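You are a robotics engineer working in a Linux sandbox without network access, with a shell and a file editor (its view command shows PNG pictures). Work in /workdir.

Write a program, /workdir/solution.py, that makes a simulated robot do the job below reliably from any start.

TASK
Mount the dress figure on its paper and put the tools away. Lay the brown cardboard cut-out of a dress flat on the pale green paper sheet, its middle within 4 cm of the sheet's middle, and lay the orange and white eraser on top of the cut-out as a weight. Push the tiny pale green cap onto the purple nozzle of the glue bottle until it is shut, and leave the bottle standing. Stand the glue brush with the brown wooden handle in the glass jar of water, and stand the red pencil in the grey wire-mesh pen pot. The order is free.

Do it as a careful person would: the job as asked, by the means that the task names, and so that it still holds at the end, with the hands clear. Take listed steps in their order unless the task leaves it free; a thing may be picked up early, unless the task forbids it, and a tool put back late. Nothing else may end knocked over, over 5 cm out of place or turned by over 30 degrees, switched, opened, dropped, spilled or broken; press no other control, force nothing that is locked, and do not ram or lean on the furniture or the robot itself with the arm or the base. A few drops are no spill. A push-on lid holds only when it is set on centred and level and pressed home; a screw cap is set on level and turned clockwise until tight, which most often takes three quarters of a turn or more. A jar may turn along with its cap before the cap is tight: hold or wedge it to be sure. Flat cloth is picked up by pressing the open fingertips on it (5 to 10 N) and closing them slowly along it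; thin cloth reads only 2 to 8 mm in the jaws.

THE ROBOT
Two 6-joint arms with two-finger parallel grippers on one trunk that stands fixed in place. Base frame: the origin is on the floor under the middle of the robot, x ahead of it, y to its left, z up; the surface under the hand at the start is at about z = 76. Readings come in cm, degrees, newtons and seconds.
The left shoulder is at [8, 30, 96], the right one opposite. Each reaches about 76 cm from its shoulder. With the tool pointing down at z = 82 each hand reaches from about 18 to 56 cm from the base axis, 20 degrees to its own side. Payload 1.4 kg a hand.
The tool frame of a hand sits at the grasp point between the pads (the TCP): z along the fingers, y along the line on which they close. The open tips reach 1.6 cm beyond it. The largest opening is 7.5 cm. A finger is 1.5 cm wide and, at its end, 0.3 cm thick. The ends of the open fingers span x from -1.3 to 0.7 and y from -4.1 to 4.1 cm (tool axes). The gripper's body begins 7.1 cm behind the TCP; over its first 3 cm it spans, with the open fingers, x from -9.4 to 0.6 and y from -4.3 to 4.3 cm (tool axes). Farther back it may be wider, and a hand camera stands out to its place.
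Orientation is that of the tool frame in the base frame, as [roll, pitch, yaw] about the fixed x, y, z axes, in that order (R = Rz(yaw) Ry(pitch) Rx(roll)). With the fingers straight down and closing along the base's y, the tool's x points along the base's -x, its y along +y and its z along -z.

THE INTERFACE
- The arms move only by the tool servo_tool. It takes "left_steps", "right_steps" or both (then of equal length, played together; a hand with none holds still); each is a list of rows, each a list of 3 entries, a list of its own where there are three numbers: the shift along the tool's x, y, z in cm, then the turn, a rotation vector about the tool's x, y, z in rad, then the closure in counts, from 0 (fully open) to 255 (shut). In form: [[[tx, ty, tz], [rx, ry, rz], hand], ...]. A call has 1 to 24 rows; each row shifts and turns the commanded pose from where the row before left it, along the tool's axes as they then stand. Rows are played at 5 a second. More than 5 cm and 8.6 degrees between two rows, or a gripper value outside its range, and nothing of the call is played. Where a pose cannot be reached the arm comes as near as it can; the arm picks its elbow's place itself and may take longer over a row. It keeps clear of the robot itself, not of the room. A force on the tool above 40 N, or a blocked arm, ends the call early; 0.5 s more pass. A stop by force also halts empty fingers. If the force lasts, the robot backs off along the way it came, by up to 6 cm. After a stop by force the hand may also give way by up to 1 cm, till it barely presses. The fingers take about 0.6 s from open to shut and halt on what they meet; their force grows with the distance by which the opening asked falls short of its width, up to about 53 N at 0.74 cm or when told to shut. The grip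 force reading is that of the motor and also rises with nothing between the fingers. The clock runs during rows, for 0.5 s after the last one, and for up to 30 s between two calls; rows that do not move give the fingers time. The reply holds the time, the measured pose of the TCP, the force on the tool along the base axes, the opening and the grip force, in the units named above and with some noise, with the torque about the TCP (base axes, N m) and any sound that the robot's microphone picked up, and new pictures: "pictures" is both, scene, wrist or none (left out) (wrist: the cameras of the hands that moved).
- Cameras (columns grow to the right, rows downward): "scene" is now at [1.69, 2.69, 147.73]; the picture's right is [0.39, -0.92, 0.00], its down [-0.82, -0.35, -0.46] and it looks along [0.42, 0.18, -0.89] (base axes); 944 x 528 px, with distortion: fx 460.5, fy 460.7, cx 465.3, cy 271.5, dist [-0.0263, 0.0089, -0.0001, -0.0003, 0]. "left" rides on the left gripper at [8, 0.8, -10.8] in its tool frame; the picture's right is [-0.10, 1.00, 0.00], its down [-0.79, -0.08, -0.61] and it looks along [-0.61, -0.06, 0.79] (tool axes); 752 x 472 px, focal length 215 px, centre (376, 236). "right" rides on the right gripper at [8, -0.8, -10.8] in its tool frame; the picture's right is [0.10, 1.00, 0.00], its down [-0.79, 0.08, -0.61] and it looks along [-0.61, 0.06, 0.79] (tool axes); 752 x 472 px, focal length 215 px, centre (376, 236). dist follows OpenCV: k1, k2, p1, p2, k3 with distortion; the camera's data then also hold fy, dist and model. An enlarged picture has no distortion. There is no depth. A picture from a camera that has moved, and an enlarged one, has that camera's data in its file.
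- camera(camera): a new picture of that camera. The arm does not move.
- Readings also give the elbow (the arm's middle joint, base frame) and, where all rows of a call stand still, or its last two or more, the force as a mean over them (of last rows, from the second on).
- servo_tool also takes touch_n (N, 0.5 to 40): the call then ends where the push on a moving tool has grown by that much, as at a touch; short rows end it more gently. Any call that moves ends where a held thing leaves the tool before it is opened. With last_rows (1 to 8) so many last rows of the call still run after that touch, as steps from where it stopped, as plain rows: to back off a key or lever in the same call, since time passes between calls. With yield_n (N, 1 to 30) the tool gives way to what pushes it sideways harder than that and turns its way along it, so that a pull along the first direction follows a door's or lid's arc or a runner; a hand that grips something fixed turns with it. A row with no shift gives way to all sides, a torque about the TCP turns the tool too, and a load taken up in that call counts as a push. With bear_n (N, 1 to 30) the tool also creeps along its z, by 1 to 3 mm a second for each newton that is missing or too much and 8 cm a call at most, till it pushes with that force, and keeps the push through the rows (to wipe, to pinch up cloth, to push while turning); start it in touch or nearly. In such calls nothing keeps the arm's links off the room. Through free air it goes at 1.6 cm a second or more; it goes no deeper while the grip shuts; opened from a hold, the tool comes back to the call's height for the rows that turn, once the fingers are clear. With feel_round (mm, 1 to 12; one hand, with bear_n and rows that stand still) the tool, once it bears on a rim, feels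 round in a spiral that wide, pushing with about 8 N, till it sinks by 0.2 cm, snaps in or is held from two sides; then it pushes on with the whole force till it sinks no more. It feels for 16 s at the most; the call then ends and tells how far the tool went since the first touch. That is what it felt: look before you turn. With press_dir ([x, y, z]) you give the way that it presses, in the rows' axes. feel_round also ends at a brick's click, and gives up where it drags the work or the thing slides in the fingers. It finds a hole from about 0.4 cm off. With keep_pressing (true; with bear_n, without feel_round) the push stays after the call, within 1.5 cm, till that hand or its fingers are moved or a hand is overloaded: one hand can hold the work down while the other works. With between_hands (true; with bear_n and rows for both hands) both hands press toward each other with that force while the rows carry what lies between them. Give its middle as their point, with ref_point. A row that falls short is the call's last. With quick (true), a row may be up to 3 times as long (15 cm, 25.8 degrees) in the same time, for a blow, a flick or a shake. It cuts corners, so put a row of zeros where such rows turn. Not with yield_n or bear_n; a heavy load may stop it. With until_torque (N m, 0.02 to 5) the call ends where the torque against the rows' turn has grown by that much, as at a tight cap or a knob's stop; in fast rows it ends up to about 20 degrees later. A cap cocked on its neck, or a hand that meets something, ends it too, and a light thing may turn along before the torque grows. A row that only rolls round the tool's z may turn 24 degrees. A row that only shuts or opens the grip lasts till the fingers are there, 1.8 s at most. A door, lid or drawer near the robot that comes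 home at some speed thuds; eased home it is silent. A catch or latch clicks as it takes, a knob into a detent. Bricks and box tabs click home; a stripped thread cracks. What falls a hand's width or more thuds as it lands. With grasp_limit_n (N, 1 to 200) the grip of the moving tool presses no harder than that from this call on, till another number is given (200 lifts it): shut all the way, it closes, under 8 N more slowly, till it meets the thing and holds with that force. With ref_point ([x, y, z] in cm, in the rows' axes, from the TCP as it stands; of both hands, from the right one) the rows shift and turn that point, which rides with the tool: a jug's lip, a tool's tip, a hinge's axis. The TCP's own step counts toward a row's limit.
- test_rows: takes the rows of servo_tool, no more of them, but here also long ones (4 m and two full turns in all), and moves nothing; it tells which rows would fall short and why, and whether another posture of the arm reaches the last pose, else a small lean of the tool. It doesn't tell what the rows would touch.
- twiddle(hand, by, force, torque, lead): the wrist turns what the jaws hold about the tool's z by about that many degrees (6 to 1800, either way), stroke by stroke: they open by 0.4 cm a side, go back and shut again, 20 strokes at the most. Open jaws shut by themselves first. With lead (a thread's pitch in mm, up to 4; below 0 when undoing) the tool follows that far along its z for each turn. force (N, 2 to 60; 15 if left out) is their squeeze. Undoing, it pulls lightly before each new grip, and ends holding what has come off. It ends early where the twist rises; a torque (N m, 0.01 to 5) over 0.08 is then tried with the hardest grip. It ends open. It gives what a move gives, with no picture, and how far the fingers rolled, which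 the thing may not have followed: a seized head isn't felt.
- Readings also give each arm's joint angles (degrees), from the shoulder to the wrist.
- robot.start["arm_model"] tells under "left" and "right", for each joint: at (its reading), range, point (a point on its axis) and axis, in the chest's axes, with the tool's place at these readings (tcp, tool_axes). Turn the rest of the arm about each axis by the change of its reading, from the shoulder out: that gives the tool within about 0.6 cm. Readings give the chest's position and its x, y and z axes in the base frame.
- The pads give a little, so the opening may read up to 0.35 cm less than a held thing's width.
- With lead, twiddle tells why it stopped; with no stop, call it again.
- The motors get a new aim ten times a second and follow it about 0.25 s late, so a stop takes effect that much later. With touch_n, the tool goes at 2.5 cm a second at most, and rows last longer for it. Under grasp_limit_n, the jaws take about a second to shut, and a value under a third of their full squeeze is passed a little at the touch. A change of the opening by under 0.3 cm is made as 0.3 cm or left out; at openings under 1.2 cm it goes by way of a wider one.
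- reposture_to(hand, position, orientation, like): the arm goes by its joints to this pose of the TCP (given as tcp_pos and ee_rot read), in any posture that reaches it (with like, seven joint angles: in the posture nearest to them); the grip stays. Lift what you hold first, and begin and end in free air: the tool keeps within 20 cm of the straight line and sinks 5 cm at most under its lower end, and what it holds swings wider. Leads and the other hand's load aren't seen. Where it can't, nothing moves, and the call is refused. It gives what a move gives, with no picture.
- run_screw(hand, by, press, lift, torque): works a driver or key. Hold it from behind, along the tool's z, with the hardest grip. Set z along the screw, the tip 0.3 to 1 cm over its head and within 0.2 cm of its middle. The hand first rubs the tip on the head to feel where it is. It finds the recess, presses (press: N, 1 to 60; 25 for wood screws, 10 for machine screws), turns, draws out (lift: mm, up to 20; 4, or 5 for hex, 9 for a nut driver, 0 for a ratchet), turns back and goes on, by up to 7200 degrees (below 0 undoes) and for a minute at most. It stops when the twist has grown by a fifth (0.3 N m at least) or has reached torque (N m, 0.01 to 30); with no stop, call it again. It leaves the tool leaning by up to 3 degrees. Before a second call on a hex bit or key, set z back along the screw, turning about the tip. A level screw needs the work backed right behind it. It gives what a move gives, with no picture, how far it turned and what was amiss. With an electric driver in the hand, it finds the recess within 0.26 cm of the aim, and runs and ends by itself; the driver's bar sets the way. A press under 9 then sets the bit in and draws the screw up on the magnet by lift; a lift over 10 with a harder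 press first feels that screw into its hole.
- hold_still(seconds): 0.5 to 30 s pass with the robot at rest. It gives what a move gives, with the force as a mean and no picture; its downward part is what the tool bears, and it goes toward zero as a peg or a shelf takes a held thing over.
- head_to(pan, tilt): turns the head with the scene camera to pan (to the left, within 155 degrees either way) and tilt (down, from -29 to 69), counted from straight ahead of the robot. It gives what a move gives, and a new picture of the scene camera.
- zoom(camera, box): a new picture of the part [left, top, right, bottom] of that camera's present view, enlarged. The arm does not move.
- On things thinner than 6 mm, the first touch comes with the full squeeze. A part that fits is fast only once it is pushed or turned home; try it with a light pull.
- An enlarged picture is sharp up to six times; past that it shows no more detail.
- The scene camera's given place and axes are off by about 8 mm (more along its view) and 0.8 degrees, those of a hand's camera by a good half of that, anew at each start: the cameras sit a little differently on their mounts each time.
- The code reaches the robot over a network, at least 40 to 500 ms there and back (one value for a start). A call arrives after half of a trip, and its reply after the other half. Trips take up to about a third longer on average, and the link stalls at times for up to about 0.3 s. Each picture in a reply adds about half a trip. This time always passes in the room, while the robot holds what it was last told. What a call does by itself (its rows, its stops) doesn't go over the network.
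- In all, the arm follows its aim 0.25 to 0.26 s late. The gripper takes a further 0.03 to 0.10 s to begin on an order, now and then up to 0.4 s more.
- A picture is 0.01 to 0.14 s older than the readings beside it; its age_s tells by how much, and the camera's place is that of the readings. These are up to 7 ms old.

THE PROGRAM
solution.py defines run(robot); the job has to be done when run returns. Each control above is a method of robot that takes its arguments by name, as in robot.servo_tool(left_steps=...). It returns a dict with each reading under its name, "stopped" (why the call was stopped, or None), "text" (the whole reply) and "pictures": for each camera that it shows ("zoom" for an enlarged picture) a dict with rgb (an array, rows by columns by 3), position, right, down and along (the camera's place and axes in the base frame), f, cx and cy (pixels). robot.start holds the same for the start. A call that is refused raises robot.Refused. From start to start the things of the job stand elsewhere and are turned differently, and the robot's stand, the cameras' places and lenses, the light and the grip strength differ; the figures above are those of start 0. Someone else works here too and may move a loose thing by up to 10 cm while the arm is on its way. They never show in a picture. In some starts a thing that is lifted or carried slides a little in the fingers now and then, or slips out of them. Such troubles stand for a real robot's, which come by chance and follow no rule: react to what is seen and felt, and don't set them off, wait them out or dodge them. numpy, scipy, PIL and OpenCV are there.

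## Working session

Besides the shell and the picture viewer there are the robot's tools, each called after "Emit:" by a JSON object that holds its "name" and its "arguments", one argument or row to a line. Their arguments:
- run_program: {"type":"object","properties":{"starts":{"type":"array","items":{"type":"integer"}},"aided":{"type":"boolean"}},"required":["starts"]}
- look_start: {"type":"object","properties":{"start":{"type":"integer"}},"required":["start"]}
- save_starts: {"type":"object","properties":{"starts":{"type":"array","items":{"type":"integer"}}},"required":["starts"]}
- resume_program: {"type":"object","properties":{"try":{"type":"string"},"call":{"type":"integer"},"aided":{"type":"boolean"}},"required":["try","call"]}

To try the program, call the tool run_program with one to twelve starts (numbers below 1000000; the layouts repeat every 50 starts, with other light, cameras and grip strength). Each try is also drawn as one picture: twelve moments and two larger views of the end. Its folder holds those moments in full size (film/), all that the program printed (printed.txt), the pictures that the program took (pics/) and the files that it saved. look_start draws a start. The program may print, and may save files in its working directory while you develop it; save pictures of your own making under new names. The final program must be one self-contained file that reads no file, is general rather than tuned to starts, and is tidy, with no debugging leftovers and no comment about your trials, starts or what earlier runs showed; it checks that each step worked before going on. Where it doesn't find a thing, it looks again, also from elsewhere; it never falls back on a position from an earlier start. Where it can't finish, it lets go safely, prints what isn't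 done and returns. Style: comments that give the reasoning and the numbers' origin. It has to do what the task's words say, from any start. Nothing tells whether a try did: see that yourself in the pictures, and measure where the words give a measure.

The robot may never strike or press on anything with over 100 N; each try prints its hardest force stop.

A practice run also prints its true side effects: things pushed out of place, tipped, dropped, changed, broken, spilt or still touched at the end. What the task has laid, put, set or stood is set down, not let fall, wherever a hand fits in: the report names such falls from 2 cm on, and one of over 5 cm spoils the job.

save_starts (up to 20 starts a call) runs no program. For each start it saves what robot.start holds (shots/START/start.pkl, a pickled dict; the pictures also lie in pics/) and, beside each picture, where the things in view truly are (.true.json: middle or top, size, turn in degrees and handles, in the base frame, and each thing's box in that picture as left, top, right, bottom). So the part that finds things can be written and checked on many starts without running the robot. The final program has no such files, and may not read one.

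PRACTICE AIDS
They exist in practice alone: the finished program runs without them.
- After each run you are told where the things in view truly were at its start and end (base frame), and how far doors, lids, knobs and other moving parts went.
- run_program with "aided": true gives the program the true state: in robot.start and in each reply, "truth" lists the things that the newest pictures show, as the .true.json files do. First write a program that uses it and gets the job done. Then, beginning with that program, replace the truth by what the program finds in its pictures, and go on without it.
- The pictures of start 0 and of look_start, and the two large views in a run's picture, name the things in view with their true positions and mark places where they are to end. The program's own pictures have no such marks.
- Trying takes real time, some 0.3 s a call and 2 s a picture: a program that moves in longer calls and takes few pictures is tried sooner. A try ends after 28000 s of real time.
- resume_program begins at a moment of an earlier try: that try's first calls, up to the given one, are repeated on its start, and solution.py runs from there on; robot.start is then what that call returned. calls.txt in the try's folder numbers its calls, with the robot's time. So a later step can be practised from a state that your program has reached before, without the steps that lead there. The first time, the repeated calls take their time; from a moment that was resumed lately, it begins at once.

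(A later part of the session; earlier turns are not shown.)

View /tmp/m521.png

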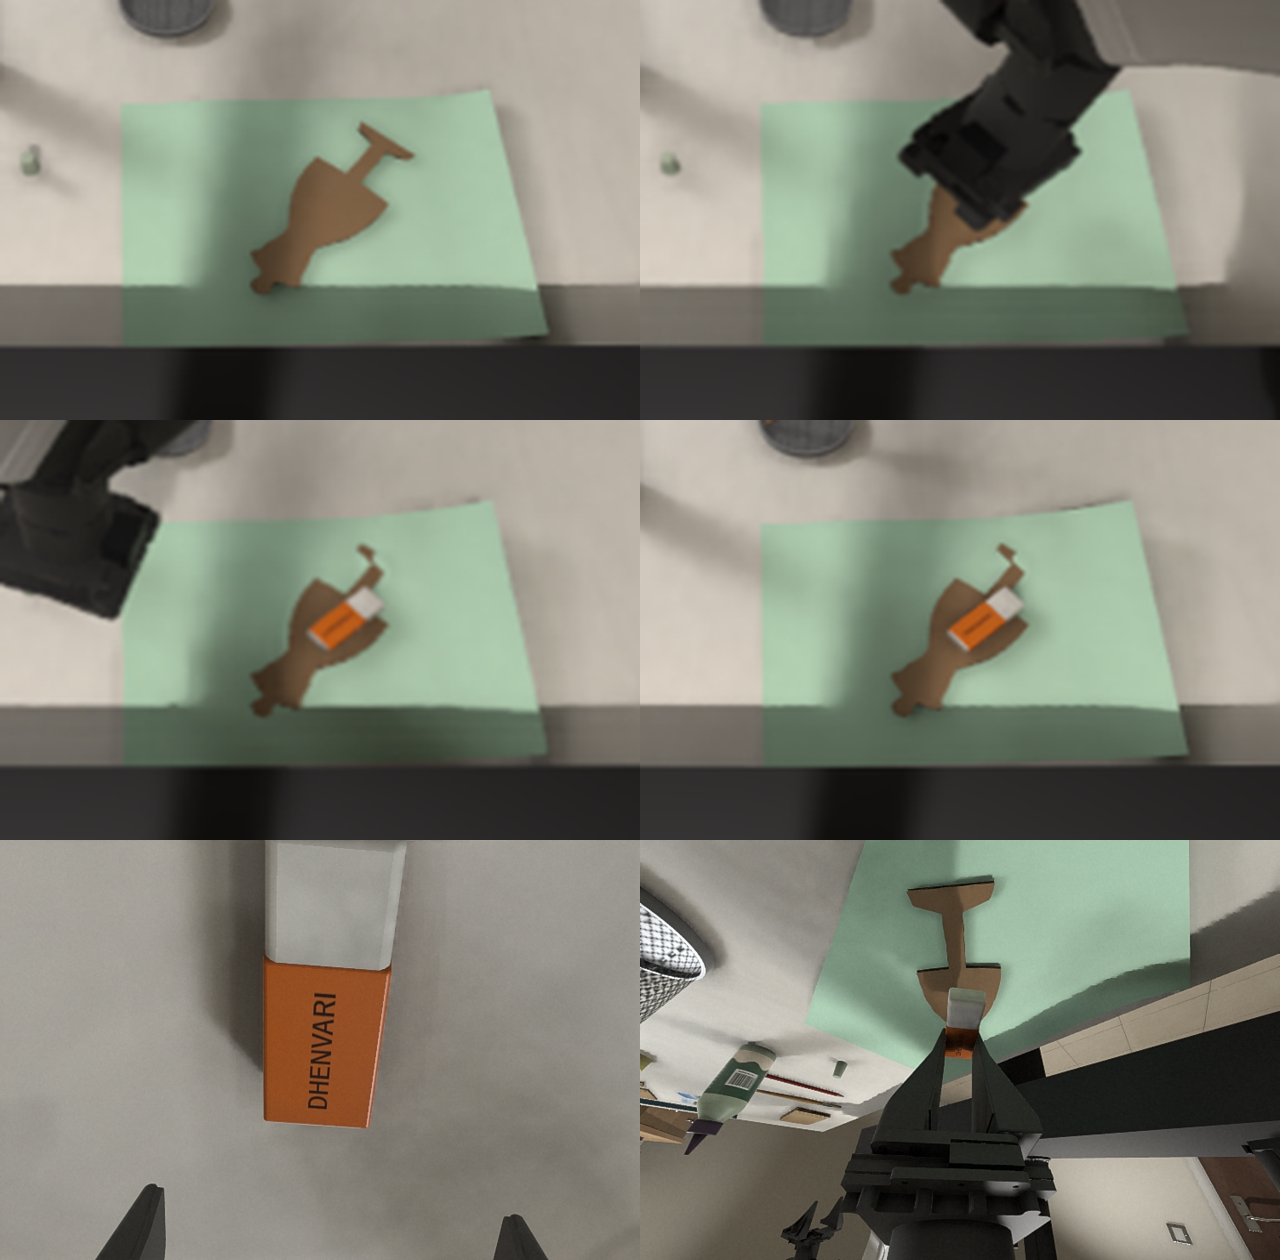

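```bash
cd /workdir; cat dev/parts/35_plan.py
```

```text
# ---------------------------------------------------------------- the steps

HOVER = 4.5                             # the hand looks from this far above a grasp
LOW = 2.4                               # a height between the sheet's curled edge (1.4) and the robot's plate (4)
YAWS = rad(np.arange(0, 360, 10))
ON_EDGE = 1.6                           # the eraser is 2.2 cm wide and 1.2 thick: jaws that read less have it on edge


def held_at(tool, thing):
    """The thing's pose in the frame of the tool: a hold."""
    return Poses(apply(inverse(tool.R), thing.p - tool.p), inverse(tool.R) @ thing.R, tool.cost)


def tool_at(place, hold):
    """The tool's pose when the thing, held so, is at a place."""
    R = place.R @ inverse(hold.R)
    return Poses(place.p - apply(R, hold.p), R, place.cost + hold.cost)


class Grip:
    """How a thing is pinched off the table.

    The jaws come down at `opening`, shut with `squeeze` newtons and must then read between `widths`.
    The pads pass through the thing `height` above the table, at one of the `stations` (x along the
    thing, cost), with the tips `lowest` above the table; at 0 they feel for it.
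    Tilts are about the line of closing, positive with the camera underneath, and cost 1 at `ease`.
    Rolls lift one finger above the other. Jaws that come down at a skew turn the thing as they shut;
    a tilt then helps to reach a thing that lies across the arm. Angles are in degrees.
    """

    TILTS = (-20, -10, 0, 10, 20, 30, 40, 48)       # beyond these the hand's body meets the table

    def __init__(self, opening, widths, squeeze, stations, height, lowest, ease,
                 yaws=(0, 180), tilts=TILTS, rolls=(0,), skews=(0,)):
        self.opening, self.widths, self.squeeze, self.touches = opening, widths, squeeze, lowest == 0
        k, yaw, tilt, roll, skew = grid(range(len(stations)), rad(yaws), rad(tilts), rad(rolls), rad(skews))
        x, cost = np.array(stations, float)[k.astype(int)].T
        R = turn(2, yaw + skew) @ turn(0, roll) @ turn(1, -tilt) @ DOWN
        # The flat tip, 1.6 cm beyond the TCP, is 1.4 cm wide: a tilt puts its corner lower.
        tip = lowest + 0.68 * np.abs(R[:, 2, 0]) + 1.5 * np.abs(R[:, 2, 1])
        p = np.outer(x, [1, 0, 0]) + height * UP + R[..., 2] * ((tip - height) / R[:, 2, 2] - 1.6)[:, None]
        self.tools = Poses(p, R, cost + (tilt / rad(ease)) ** 2 + (roll / rad(10)) ** 2 + (skew / rad(35)) ** 2)


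GRIPS = {
    # Across the waist or the stand's stem, and too lightly to buckle the card.
    # Tilted any further, the tips would hold the card's thin edge with their corners only.
    SHAPES["cut-out"]: Grip(5.0, (0.9, 4.2), 16, [(2.95, 0), (-5.8, 0.2)], 0.15, 0, 14, tilts=(-10, 0, 10)),
    SHAPES["eraser"]: Grip(5.6, (0.7, 3.4), 15, [(0, 0)], 0.7, 0.2, 30,
                           rolls=(-10, 0, 10), skews=(-30, -15, 0, 15, 30)),
    # The tips stay above the rim, which goes down to the bottle's collar.
    SHAPES["cap"]: Grip(3.6, (0.6, 1.7), 30, [(0, 0)], 1.3, 0.8, 12, range(0, 360, 10), (-10, 0, 10, 20, 30)),
    # Leaning over its top, so that the hand is above it once it is upright again.
    SHAPES["fallen cap"]: Grip(3.6, (0.6, 1.7), 30, [(1.4, 0)], 0.62, 0, 90, tilts=(-20, 0, 20, 30, 40, 48)),
    # So far toward an end that the fingers stay above the vessel's rim.
    SHAPES["pencil"]: Grip(3.2, (0.25, 1.3), 40, [(x * s, cost) for x, cost in ((3.5, 0.3), (5, 0), (6.5, 0.5))
                                                  for s in (-1, 1)], 0.4, 0, 60),
    SHAPES["brush"]: Grip(3.2, (0.25, 1.4), 40, [(-3.5, 0.3), (-5, 0), (-6.5, 0.5)], 0.6, 0, 60),
}


def best_pose(space, tools, rise):
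    """The tool poses' costs with the arm's strain added, there and `rise` above."""
    low, high = (space.chain.solve(tools.p + up * UP, tools.R) for up in (0, rise))
    cost = np.where(np.minimum(space.slack(low), space.slack(high)) > 2, tools.cost, np.inf)
    usable = np.isfinite(cost)
    cost[usable] += space.strain(low[usable]) + 0.5 * space.strain(high[usable])
    return cost


def swung(tools, rise, ahead, yaw):
    """The tool poses lifted, moved away from the robot and turned about the vertical."""
    return Poses(tools.p + [ahead, 0, rise], turn(2, yaw) @ tools.R)


class Step:
    """Carrying a thing to a place on, or in, its target."""

    height = 0.05                       # of a flat thing's origin, once it lies on its target
    spare = 0.0                         # where it must not be pressed down, the hand stops this much short

    def __init__(self, thing, target, things):
        self.thing, self.target = thing, target
        self.others = [other for other in things if other is not thing]

    @property
    def sheltered(self):
        """Whether a flat thing must go partly under the robot's plate."""
        return self.thing.shape.flat and self.target is not None and self.target.p[0] < EDGE + 5

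    @property
    def rise(self):
        """The thing comes down to its place from this far above."""
        return LOW - self.height if self.sheltered else 4.0

    @property
    def grip(self):
        return GRIPS[self.thing.shape]

    def holds(self):
        shape = self.thing.shape
        return held_at(self.grip.tools, Poses(shape.level * UP, shape.rest))

    def ready(self):
        return self.thing.p is not None and self.target.p is not None

    def done(self):
        return self.ready() and self.thing.laid and self.met()

    def release_space(self, arm, hold):
        load = load_spheres(self.thing.shape, hold) if self.thing.shape.flat else NO_LOAD
        return Space(arm, self.others, self.grip.opening - 1.5, load)

    def on_sheet(self, tools):
        """For poses of the tool, whether an open fingertip would be over the sheet."""
        sheet = next(thing for thing in self.others if thing.name == "sheet")
        if sheet.p is None:
            return False
        tips = [tools.p + apply(tools.R, [0, side * self.grip.opening / 2, 1.6]) for side in (-1, 1)]
        return np.any(np.all(np.abs((tips - sheet.p) @ sheet.R[:, :2]) < np.add(SHEET, 1), -1), 0)

    def grasp_costs(self, arm, shift=0.0):
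        """What it costs the arm to take each hold, were the thing shifted so far."""
        tools = tool_at(Poses(self.thing.p + shift, self.thing.R), self.holds())
        tools.cost += 2 * self.on_sheet(tools)
        return best_pose(Space(arm, self.others, self.grip.opening), tools, HOVER)

    def release(self, arm, hold):
        """The best pose of the tool for setting the thing down; the nearer to straight down the better."""
        tools = tool_at(self.places(), Poses(hold.p, hold.R))
        tools.cost += (1 + tools.R[:, 2, 2]) ** 2
        space = self.release_space(arm, hold)
        tools.cost = best_pose(space, tools, self.rise)
        if np.isfinite(tools.cost).any():
            tools = tools[np.isfinite(tools.cost)]
            tools.cost += self.drawbacks(space, tools, hold)
        return tools[tools.cost.argmin()]

    def drawbacks(self, space, tools, hold):
        """Further costs of reachable poses for setting down: under the plate there must also be a way in."""
        costs, best = np.full(len(tools.p), np.inf), np.argsort(tools.cost)[:20]
        costs[best] = self.sheltered and np.min([
            best_pose(space, swung(tools[best], self.rise, ahead, yaw), HOVER)
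            + best_pose(space, swung(tools[best], self.rise, ahead / 2, yaw / 2), 0)
            for ahead, yaw in Space.EXITS], 0) / 2
        return costs

    def plan(self, arms):
        """The cheapest way to do the step with one hold: (cost, arm, hold)."""
        holds, best = self.holds(), (np.inf, None, None)
        for arm in arms:
            costs = self.grasp_costs(arm)
            for k in np.argsort(costs):
                if costs[k] >= best[0] - 0.1:
                    break
                cost = costs[k] + self.release(arm, holds[k]).cost
                if cost < best[0]:
                    best = cost, arm, holds[k]
        return best

    def set_down(self, arm, tool):
        """Lowers the thing till it is borne, and eases off; tells if it has come down to its place."""
        arm.slide(tool.p + 0.8 * UP, tool.R, 0.3)
        if self.spare:
            arm.slide(tool.p + self.spare * UP, tool.R, 0.1)
            arm.settle(tool.p + self.spare * UP, 0.5, 0.15)
        else:
            arm.touch_down(tool.p, tool.R)
            arm.lift_off()
        return True

    def leave(self, arm, tool):
        """Parts the fingers just enough, and rises slowly at first, as a tip may still be touching paper."""
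        arm.open(arm.width + (1.4 if self.thing.shape.flat else 2.3), 2)
        arm.slide(arm.pose[0] + 0.6 * UP, tool.R, 0.05)
        arm.slide(arm.pose[0] + max(self.rise - 0.6, 2) * UP, tool.R)


class MountFigure(Step):
    text = "lay the cut-out on the sheet"
    spare = 0.35                        # pressing would ruck the paper up; it bulges, and heights are off, by 2 mm

    def places(self):
        """The sheet's middle, or up to 2.6 cm off it where the arm needs that, or to bare the skirt for the weight."""
        yaw, off, way = grid(YAWS, [0, 1.3, 2.6], rad([-45, 0, 45]))
        p = self.target.p + off[:, None] * heading(way) + self.height * UP
        covered = np.maximum(EDGE + 4 - (p[:, 0] - 2.8 * np.cos(yaw)), 0)
        return Poses(p, turn(2, yaw), (off / 2.2) ** 2 + 2.5 * (covered - covered.min()))

    def met(self):
        """The task allows 4 cm; the rest is left for the error of measuring."""
        return norm(self.thing.p - self.target.p) < 3.5


class WeighDown(Step):
    text = "lay the eraser on the cut-out"
    height, spare = 0.9, 0.12

    def __init__(self, thing, mounting, things):
        super().__init__(thing, mounting.thing, things)
        self.mounting = mounting

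    def ready(self):
        return super().ready() and self.mounting.done()

    def places(self):
        """On the skirt, the figure's broadest part, and best along the figure."""
        yaw, x = grid(YAWS, [-0.9, -2.0, -2.8, 0.2])
        p = self.target.p + np.outer(x, self.target.R[:, 0]) + self.height * UP
        return Poses(p, turn(2, yaw) @ self.target.R, 0.7 * np.sin(yaw) ** 2 + 0.5 * np.abs(x + 0.9))

    def met(self):
        """The eraser's own middle, 1.2 cm to either side of its sleeve's, must be well within the skirt or the stem."""
        x, y, _ = np.transpose((self.thing.at(np.array([[-1.2], [1.2]])) - self.target.p) @ self.target.R)
        return np.all(np.abs(y) < np.interp(x, *np.transpose([(-6, 0)] + DRESS[4:]), 0, 0) - 0.5)


class CapBottle(Step):
    text = "push the cap onto the bottle"
    rise = 3.5

    def __init__(self, thing, target, things):
        super().__init__(thing, target, things)
        self.aims = itertools.cycle([0.0, 0.4, -0.4])

    def release_space(self, arm, hold):
        """The fingers are meant to come right up to the nozzle."""
        space = super().release_space(arm, hold)
        space.cylinders = [c for c in space.cylinders if norm(c[0] - self.target.at(SEAT)) > 2]
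        return space

    def places(self):
        return Poses(np.tile(self.target.at(SEAT), (len(YAWS), 1)), turn(2, YAWS) @ UPRIGHT)

    def set_down(self, arm, tool):
        """Threads the cap over the tip, then pushes along the bottle's axis till it snaps."""
        # Tilted jaws squeeze the cap away from the hand's camera, and seen from there its distance is the least
        # certain: so each new try aims a little nearer or farther.
        away = unit(-tool.R[:, 0] * [1, 1, 0])
        seat, tip = tool.p - away * (0.14 - 0.8 * tool.R[2, 0] + next(self.aims)), TIP - SEAT
        arm.inch(seat + (tip + 0.7) * UP, tool.R)
        arm.settle(seat + (tip + 0.7) * UP, 0.1, 0.3)
        arm.rig.heard.clear()
        arm.inch(seat + (tip - 1.2) * UP, pace=0.08)
        if arm.pose[0][2] > seat[2] + tip - 0.45:       # the rim has met the tip
            return False
        for force in (20, 26, 32):      # push fits take up to 30 N
            arm.push(arm.chain.solve(seat, tool.R), force)
            if any("snap" in sound for sound in arm.rig.heard):
                self.thing.fast, self.target.shape = True, SHAPES["shut bottle"]
                self.target.shapes, self.target.shown = [self.target.shape], np.inf
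                return True
        return False

    def done(self):
        return self.thing.fast and self.target.p is not None


class StandIn(Step):
    """Stands a stick in a vessel, its +x end down (the brush's bristles)."""

    def __init__(self, thing, target, things):
        super().__init__(thing, target, things)
        self.text = f"stand the {thing.name} in the {target.name}"
        self.depth = target.shape.bulk[0][1]

    @property
    def rise(self):
        return self.depth + 2.0

    def places(self):
        """The lower end just above the bottom; a lean keeps the shaft and that end equally far from the wall."""
        flips = np.arange(0, 6, self.thing.shape.symmetry)
        yaw, lean, side, flip = grid(YAWS, rad([-18, 0, 10, 18]), rad([-15, 0, 15]), flips)
        down = turn(2, yaw) @ turn(0, side) @ turn(1, np.pi / 2 - lean)
        axis = down[..., 0]
        foot = self.target.p + 1.0 * UP - axis * [1, 1, 0] / axis[:, 2:] * (self.depth - 1) / 2
        cost = (np.arccos(-axis[:, 2]) / rad(15) - 1) ** 2      # at a slant of 15 degrees it hardly topples on release
        return Poses(foot - self.thing.shape.bulk[0][1] * axis, down @ turn(2, flip), cost)

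    def drawbacks(self, space, tools, hold):
        """Above the vessel the head should see the stick, to tell if it has pivoted."""
        return 2 * space.obscurity(space.chain.solve(tools.p + self.rise * UP, tools.R), hold)

    def set_down(self, arm, tool):
        """Goes in slowly, and no further if the end meets the rim: the soft arm then lags behind."""
        arm.slide(tool.p + (self.depth - 2.5) * UP, tool.R, 0.15)
        return arm.pose[0][2] < tool.p[2] + self.depth - 1.8 and super().set_down(arm, tool)

    def leave(self, arm, tool):
        """Draws back along the fingers, as the stick may come to lean on one of them."""
        arm.open(self.grip.opening, 2)
        arm.slide(arm.pose[0] + UP - 4 * tool.R[:, 2], tool.R)

    def met(self):
        return abs(self.thing.R[2, 0]) > 0.7 and norm((self.thing.p - self.target.p)[:2]) < 5


class SetAside(Step):
    """Puts a step's thing on bare table, best where and how that step is easy with a new hold."""

    def __init__(self, step, arms, room):
        super().__init__(step.thing, None, step.others)
        arms = arms if step.target and step.target.p is not None else []
        shape, holds = step.thing.shape, step.holds()
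        x, y, yaw = grid(np.arange(26, 55, 4), np.arange(-40, 41, 4), YAWS[::3])
        p = np.column_stack([x, y, np.full(len(x), TABLE + shape.level)])
        width = np.min([room(p + s * shape.reach * heading(yaw)) for s in np.linspace(-1, 1, 5)], 0)
        spots = Poses(p, turn(2, yaw) @ shape.rest)[width >= min(4.0, np.sort(width)[-50])]
        onward = np.full(len(spots.p), 20.0)
        for arm in arms:
            later = np.array([step.release(arm, holds[k]).cost for k in range(len(holds.p))])
            for k in np.argsort(later + holds.cost)[:4]:
                cost = best_pose(Space(arm, self.others, self.grip.opening), tool_at(spots, holds[k]), HOVER)
                onward = np.minimum(onward, cost + later[k])
        spots.cost = onward
        self.spots = spots[np.argsort(onward)[:400]]

    def places(self):
        return self.spots


class ShowFace(SetAside):
    """Sets aside an eraser that stands on its edge, with a broad face toward the head."""

    def __init__(self, step, arms, room):
        super().__init__(step, arms, room)
        self.spots.cost += 8 * (1 - np.abs(np.sum(unit(arms[0].rig.eye - self.spots.p) * self.spots.R[..., 1], -1)))


class LayFlat(SetAside):
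    """Takes an eraser on its edge by the top 0.8 cm, and lets it go leaning so that a given side comes up."""

    grip = Grip(5.0, (0.7, ON_EDGE), 15, [(0, 0)], 1.7, 1.3, 14, tilts=(-10, 0, 10))

    def __init__(self, step, arms, room, side):
        """The lean is well beyond the 29 degrees at which it would balance; its lower edge is on the table."""
        super().__init__(step, arms, room)
        lean = turn(0, rad(48) * np.sign(side @ step.thing.R[:, 1]))
        self.spots = Poses(self.spots.p + 0.25 * UP, self.spots.R @ lean, self.spots.cost)

    def leave(self, arm, tool):
        """Draws back along the fingers first, as rising would stand it up again."""
        self.thing.p = None
        arm.open(3.6, 3)
        arm.slide(arm.pose[0] - 3 * tool.R[:, 2], tool.R, 0.2)
        arm.slide(arm.pose[0] + 3 * UP, tool.R)


def tips_at(point, R, cost=0.0):
    """Poses of the shut tool that put the lowest corner of its tips at a point."""
    corner = -np.tanh(10 * R[..., 2, :]) * [0.68, 0.3, 0] + 1.6 * UP
    return Poses(point - apply(R, corner), R, cost)


def strokes(space, starts, stride):
    """Leads the tips on from each start (point, attitude, cost) by equal strides, turning the hand as it needs.

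    After each stride it yields the cheapest path so far, with its mean cost.
    """
    (points, R, fixed), each = starts, np.arange(len(starts[0]))
    turns = rad(6) * np.vstack([np.zeros(3), np.eye(3), -np.eye(3), np.transpose(grid(*[[-1, 1]] * 3))])
    path = [tips_at(points, R, best_pose(space, tips_at(points, R), HOVER))]
    while np.isfinite(path[-1].cost).any():
        options = tips_at(points + len(path) * stride, rot(turns)[:, None] @ path[-1].R, 2 * norm(turns)[:, None])
        options.cost = best_pose(space, options, HOVER)
        path.append(options[options.cost.argmin(0), each])
        costs = fixed + 2 * np.mean([poses.cost for poses in path], 0)
        k = costs.argmin()
        yield Poses([poses.p[k] for poses in path], [poses.R[k] for poses in path], costs[k])


def plan_rake(step, arms, room):
    """The best way to rake a flat thing along with the shut fingertips: (cost, arm, holds along the way).

    The tips may lean out over it from any side, so they reach farther than a pinch, which must lie across it.
    They go down 1.2 cm behind it or, where they cannot, on its edge, and then have to trust to friction.
    """
    thing, best = step.thing, (np.inf, None, None)
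    width, body = thing.shape.edges[0].points[:, 1].max(), load_spheres(thing.shape, thing.pose)
    for skew, arm, side in itertools.product(rad([0, -17, 17, -34, 34, -50, 50]), arms, rad([90, -90])):
        way, out = thing.R @ heading(side + skew), thing.p - arm.chain.base
        yaw, tilt, spin, behind = grid(np.arctan2(out[1], out[0]) + rad(np.arange(-50, 51, 10)),
                                       rad([20, 35, 45, 50, 55, 59, 63]), rad(np.arange(-120, 121, 20)), [0.3, 1.2])
        points = thing.p * [1, 1, 0] + TABLE * UP - np.outer(width + behind, way) / np.cos(skew)
        R = turn(2, yaw) @ turn(1, -tilt) @ DOWN @ turn(2, spin)
        fixed = (tilt / rad(60)) ** 2 + (skew / rad(45)) ** 2 + 3 * (1.2 - behind)
        space = Space(arm, step.others, 0.0)
        costs = best_pose(space, tips_at(points, R, fixed), HOVER)
        if costs.min() >= best[0]:
            continue
        k = np.argsort(costs)[:8]
        for path in itertools.islice(strokes(space, (points[k], R[k], fixed[k]), 1.5 * way), 2, 7, 2):
            shift = (1.5 * len(path.p) - 2.7) * way
            # Raked at a skew, the thing goes somewhere between the stroke's way and straight across itself.
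            swept = body[:, :3] + np.linspace(0, [shift, thing.R[:, 1] * (thing.R[:, 1] @ shift)], 4)[1:, :, None]
            gaps = [(norm((swept - other.p)[..., :2]) - body[:, 3]).min(-1) - other.shape.reach
                    for other in step.others if other.standing]
            knocks = sum(ramp(gap, 0.5, -2).mean() for gap in gaps)
            # Till a pinch can take it, the thing should at least come nearer.
            onward = min(14 + norm(out + shift) - norm(out), *(step.grasp_costs(other, shift).min() for other in arms))
            cramped = ramp((room(body[:, :3] + shift) - body[:, 3]).min(), 2.5, -0.5)
            cost = path.cost[0] + 8 * knocks + 4 * cramped + onward / 2
            if cost < best[0]:
                best = cost, arm, held_at(path, thing)
    return best
```

```bash
cd /workdir; cat dev/parts/50_job.py
```

```text
# ---------------------------------------------------------------- the job

class Job:
    """Does the steps one by one, looking after each, and tries again what is not done."""

    TRIES = 9                           # for each step, counting the moves that only prepare it
    EASY = 4.5                          # a plan that costs more is near a limit or an obstacle

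    def __init__(self, robot):
        # The standing things are sought first, so that no part of theirs is taken for a small thing.
        self.things = things = [Thing(name) for name in ("bottle", "pot", "jar", "sheet", "cut-out", "eraser",
                                                         "pencil", "brush")] + [Thing("cap", "fallen cap")]
        bottle, pot, jar, sheet, figure, eraser, pencil, brush, cap = things
        self.rig = Rig(robot)
        self.scout = Scout(self.rig, things)
        self.mounting = MountFigure(figure, sheet, things)
        self.weighing = WeighDown(eraser, self.mounting, things)
        # The sticks come last, as they make the vessels taller.
        self.steps = [self.mounting, self.weighing, CapBottle(cap, bottle, things),
                      StandIn(pencil, pot, things), StandIn(brush, jar, things)]
        self.held = None                # (step, arm, hold) while a thing is in a hand

    def approach(self, thing, arm, hold, opening, leeway):
        """Brings the hand to 2 cm above its hold on a thing; returns the thing's pose that the hand goes by.

        That is the pose as measured from above or, where the arm is at the end of its room,
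        one that is up to `leeway` nearer to the pose planned for.
        """
        planned, shape = thing.pose, thing.shape
        tool = tool_at(planned, hold)
        arm.open(opening)
        arm.travel(Space(arm, self.things, opening), arm.chain.solve(tool.p + HOVER * UP, tool.R))
        if not self.scout.measure(thing, arm):
            thing.shown = np.inf
            raise Trouble(f"the {thing.name} is not to be seen from above")
        shares, turned = np.linspace(0, 1, 9)[:, None], rotvec(planned.R @ thing.R.T)
        places = Poses(thing.p + shares * (planned.p - thing.p), rot(shares * turned) @ thing.R)
        tools = tool_at(places, hold)
        costs = best_pose(Space(arm, [other for other in self.things if other is not thing], opening), tools, HOVER)
        off = norm(tools.p - tools.p[0]) / leeway
        best = np.argmin(np.where(off <= 1, costs + 3 * off, np.inf))
        if thing.shape is not shape or norm(turned) > rad(20) or not costs[best] < costs[-1] + 3:
            raise Trouble(f"the {thing.name} lies otherwise than planned for")
        arm.slide(tools.p[best] + 2.0 * UP, tools.R[best])
        arm.settle(tools.p[best] + 2.0 * UP, 0.15, 0.7)
        thing.shown, thing.laid, thing.vessel = np.inf, False, None
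        return places[best]

    def rake(self, thing, arm, holds):
        """Draws the fingertips through `holds`, bearing down with 2.5 N and pulling against 1.5 N of friction."""
        path = tool_at(self.approach(thing, arm, holds[0], 0.0, 1.0), holds)
        tool, path = path[0], path[1:]
        arm.touch_down(tool.p, tool.R)
        stroke = (path.p[-1] - tool.p) * [1, 1, 0]
        commands = arm.commands(arm.reach(path.p + (arm.pose[0] - tool.p) * UP, path.R), 0.2)
        self.rig.send({arm: list(commands + arm.lead(1.5 * unit(stroke) - 2.5 * UP))})
        thing.p = thing.p + stroke - 1.2 * unit(stroke)
        arm.slide(path.p[-1] + HOVER * UP, path.R[-1])

    def gripping(self, step, arm):
        return arm.closure == 255 and step.grip.widths[0] < arm.width < step.grip.widths[1]

    def carrying(self):
        """The room for the loaded arm. A flat thing is kept low where the way is known to be free."""
        step, arm, hold = self.held
        known = all(other.p is not None or other.fast for other in step.others)
        floor = TABLE + 3 if step.thing.shape.flat and known else Space.FLOOR
        return Space(arm, step.others, arm.width, load_spheres(step.thing.shape, hold), floor)

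    def pick(self, step, arm, hold):
        thing, grip = step.thing, step.grip
        if arm is None:
            raise Trouble(f"no arm can take the {thing.name} to its place")
        tool = tool_at(self.approach(thing, arm, hold, grip.opening, 0.5), hold)
        if grip.touches:
            arm.touch_down(tool.p, tool.R)
            if step.on_sheet(tool):
                arm.lift_off()          # tips that bear on paper would bunch it up and take it along
        else:
            arm.slide(tool.p, tool.R, 0.15)
            arm.settle(tool.p, 0.15, 0.25)
        hold = held_at(Poses(*arm.pose), thing)
        hold.p[1] = 0                   # the jaws centre what they shut on
        arm.shut(grip.squeeze)
        if not self.gripping(step, arm):
            raise Trouble(f"the jaws did not close on the {thing.name}")
        self.held = step, arm, hold
        lifts = tool.p + np.outer([HOVER, LOW - thing.shape.level], UP)
        gaps = self.carrying().gaps(arm.reach(lifts, tool.R))[0]
        arm.slide(lifts[int(gaps[0] < min(0.8, gaps[1] - 0.3))], tool.R)

    def bring(self, step):
        """Carries the held thing to above its place, and returns the tool's pose for setting it down."""
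        thing, target = step.thing, step.target
        trusted = step.sheltered        # the plate and the arm hide that target, and each way in is a risk
        for _ in range(6):
            _, arm, hold = self.held
            tool = step.release(arm, hold)
            if not np.isfinite(tool.cost):
                raise Trouble(f"this hold does not take the {thing.name} to its place")
            space, above = self.carrying(), arm.reach(tool.p + step.rise * UP, tool.R)
            changed = None
            if thing.shape.stick and space.obscurity(above, hold) > Scout.DIM:
                self.scout.make_way(space, above, lambda q: space.obscurity(q, hold))
                changed = self.scout.slid(thing, arm, hold)
            if not changed:
                arm.travel(space, above, 0.7)
                arm.settle(tool.p + step.rise * UP, 0.25, 0.6)
                changed = self.scout.slid(thing, arm, hold)
            if not self.gripping(step, arm):
                raise Trouble(f"the {thing.name} has slipped out")
            if changed:
                self.held = step, arm, changed
                continue
            if target is None:
                return tool
            before = target.p
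            if not self.scout.measure(target, arm) and not trusted:      # it has been moved, or the arm hides it
                if not self.scout.refind(target, space):
                    raise Trouble(f"the {target.name} is not where it was")
                trusted = norm(target.p - before) < 1.2
            elif norm(target.p - before) < 1.2:
                return Poses(tool.p + target.p - before, tool.R)
        raise Trouble(f"the {thing.name} or its place keeps shifting")

    def put(self, step):
        """Sets the held thing down; it is let go only if it has come down well, and its target is still there."""
        thing, target = step.thing, step.target
        for attempt in range(3):
            tool = self.bring(step)
            _, arm, hold = self.held
            with contextlib.suppress(Trouble):
                if step.set_down(arm, tool) and (attempt > 0 or target is None or thing.fast or not (
                        self.scout.remains(target, arm) < 0.45 or self.scout.slid(thing, arm, hold))):
                    break
            arm.slide(tool.p + step.rise * UP, tool.R, 0.2)     # straight back, out of the vessel or off the nozzle
        else:
            raise Trouble(f"the {thing.name} does not go into its place")
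        thing.p, thing.R = None if thing.fast else tool.p + tool.R @ hold.p, tool.R @ hold.R
        thing.laid, thing.vessel = True, target if isinstance(step, StandIn) else None
        self.held = None
        step.leave(arm, tool)

    def right_eraser(self):
        """Lays the held eraser, which has been tipped onto its edge, flat on the table with its print up again."""
        arms, eraser = self.rig.arms, self.weighing.thing
        self.put(ShowFace(self.weighing, arms, self.scout.room()))
        self.scout.review()
        if eraser.p is None:
            raise Trouble("the eraser is not where it was set down")
        laying = LayFlat(self.weighing, arms, self.scout.room(), self.scout.printed_side(eraser))
        self.pick(laying, *laying.plan(arms)[1:])
        self.put(laying)

    def work(self, step):
        """Does a step, or where that is hard a move that makes it easier."""
        arms, room = self.rig.arms, self.scout.room()
        if step is self.mounting and self.weighing.thing.p is not None and self.weighing.met():
            step = SetAside(self.weighing, arms, room)          # the figure is to be laid anew, under its weight
        if step.thing.shape.flat and min(step.grasp_costs(arm).min() for arm in arms) > self.EASY:
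            cost, *rake = plan_rake(step, arms, room)
            if cost < step.plan(arms)[0] + 2:
                return self.rake(step.thing, *rake)
        cost, arm, hold = step.plan(arms)
        if cost > self.EASY and step.target:
            relay = SetAside(step, arms, room)
            other, *grasp = relay.plan(arms)
            if other < min(cost - 2, 20):
                step, (arm, hold) = relay, grasp
        self.pick(step, arm, hold)
        if step.thing is self.weighing.thing and arm.width < ON_EDGE:
            self.right_eraser()
        else:
            self.put(step)

    def let_go(self):
        """After trouble: sets down what is still held, and lifts the open hands off the table."""
        if self.held:
            step, arm, _ = self.held
            self.rig.send({arm: [arm.command]}, rest=3)         # jaws that have lost their thing need time to shut
            if self.gripping(step, arm):
                try:
                    self.put(SetAside(step, self.rig.arms, self.scout.room()))
                except Trouble:
                    p, R = arm.pose
                    if self.gripping(step, arm):
                        arm.touch_down(p, R, p[2] - TABLE)
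            if self.held:
                self.held, step.thing.p = None, None
        for arm in self.rig.arms:
            p, R = arm.pose
            if arm.closure == 255:
                arm.open(min(arm.width + 2.5, arm.FULL), 2)
            if p[2] < TABLE + HOVER:
                arm.slide(p + 3 * UP, R)

    def do(self):
        tries, troubled = dict.fromkeys(self.steps, 0), False
        for _ in range((self.TRIES + 1) * len(self.steps)):
            try:
                if troubled:
                    troubled = False
                    self.let_go()
                self.scout.review()
                due = [step for step in self.steps if step.ready() and not step.done() and tries[step] < self.TRIES]
                if not due:
                    break
                tries[due[0]] += 1
                self.work(due[0])
            except (Trouble, ValueError) as trouble:        # numpy's ValueError: nothing was left to choose from
                print(f"Looking again: {trouble}")
                troubled = True
        undone = [step.text for step in self.steps if not step.done()]
        print("Not done: " + "; ".join(undone) if undone else "Done: all five steps are checked.")


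def run(robot):
    Job(robot).do()
```

```bash
cd /workdir; cat dev/parts/*.py | cmp - solution.py && echo same; cmp solution.py dev/final_051.py && echo same_as_backup; cat dev/ends.py
```

```text
same
same_as_backup
# usage: ends.py RUNPREFIX : montage of the last head picture of each try (middle part), enlarged
import glob,sys,cv2,numpy as np
tiles=[]
for run in sorted(glob.glob(f'/workdir/runs/{sys.argv[1]}*')):
    im=cv2.imread(sorted(glob.glob(run+'/pics/*_scene.png'))[-1])
    c=cv2.resize(im[130:440,370:680],(400,400),interpolation=cv2.INTER_CUBIC)
    cv2.putText(c,run.split('start')[1],(5,22),0,0.8,(0,0,255),2);tiles.append(c)
while len(tiles)%4: tiles.append(0*tiles[0])
cv2.imwrite(f'/workdir/dev/ends_{sys.argv[1]}.png',np.vstack([np.hstack(tiles[i:i+4]) for i in range(0,len(tiles),4)]))
```

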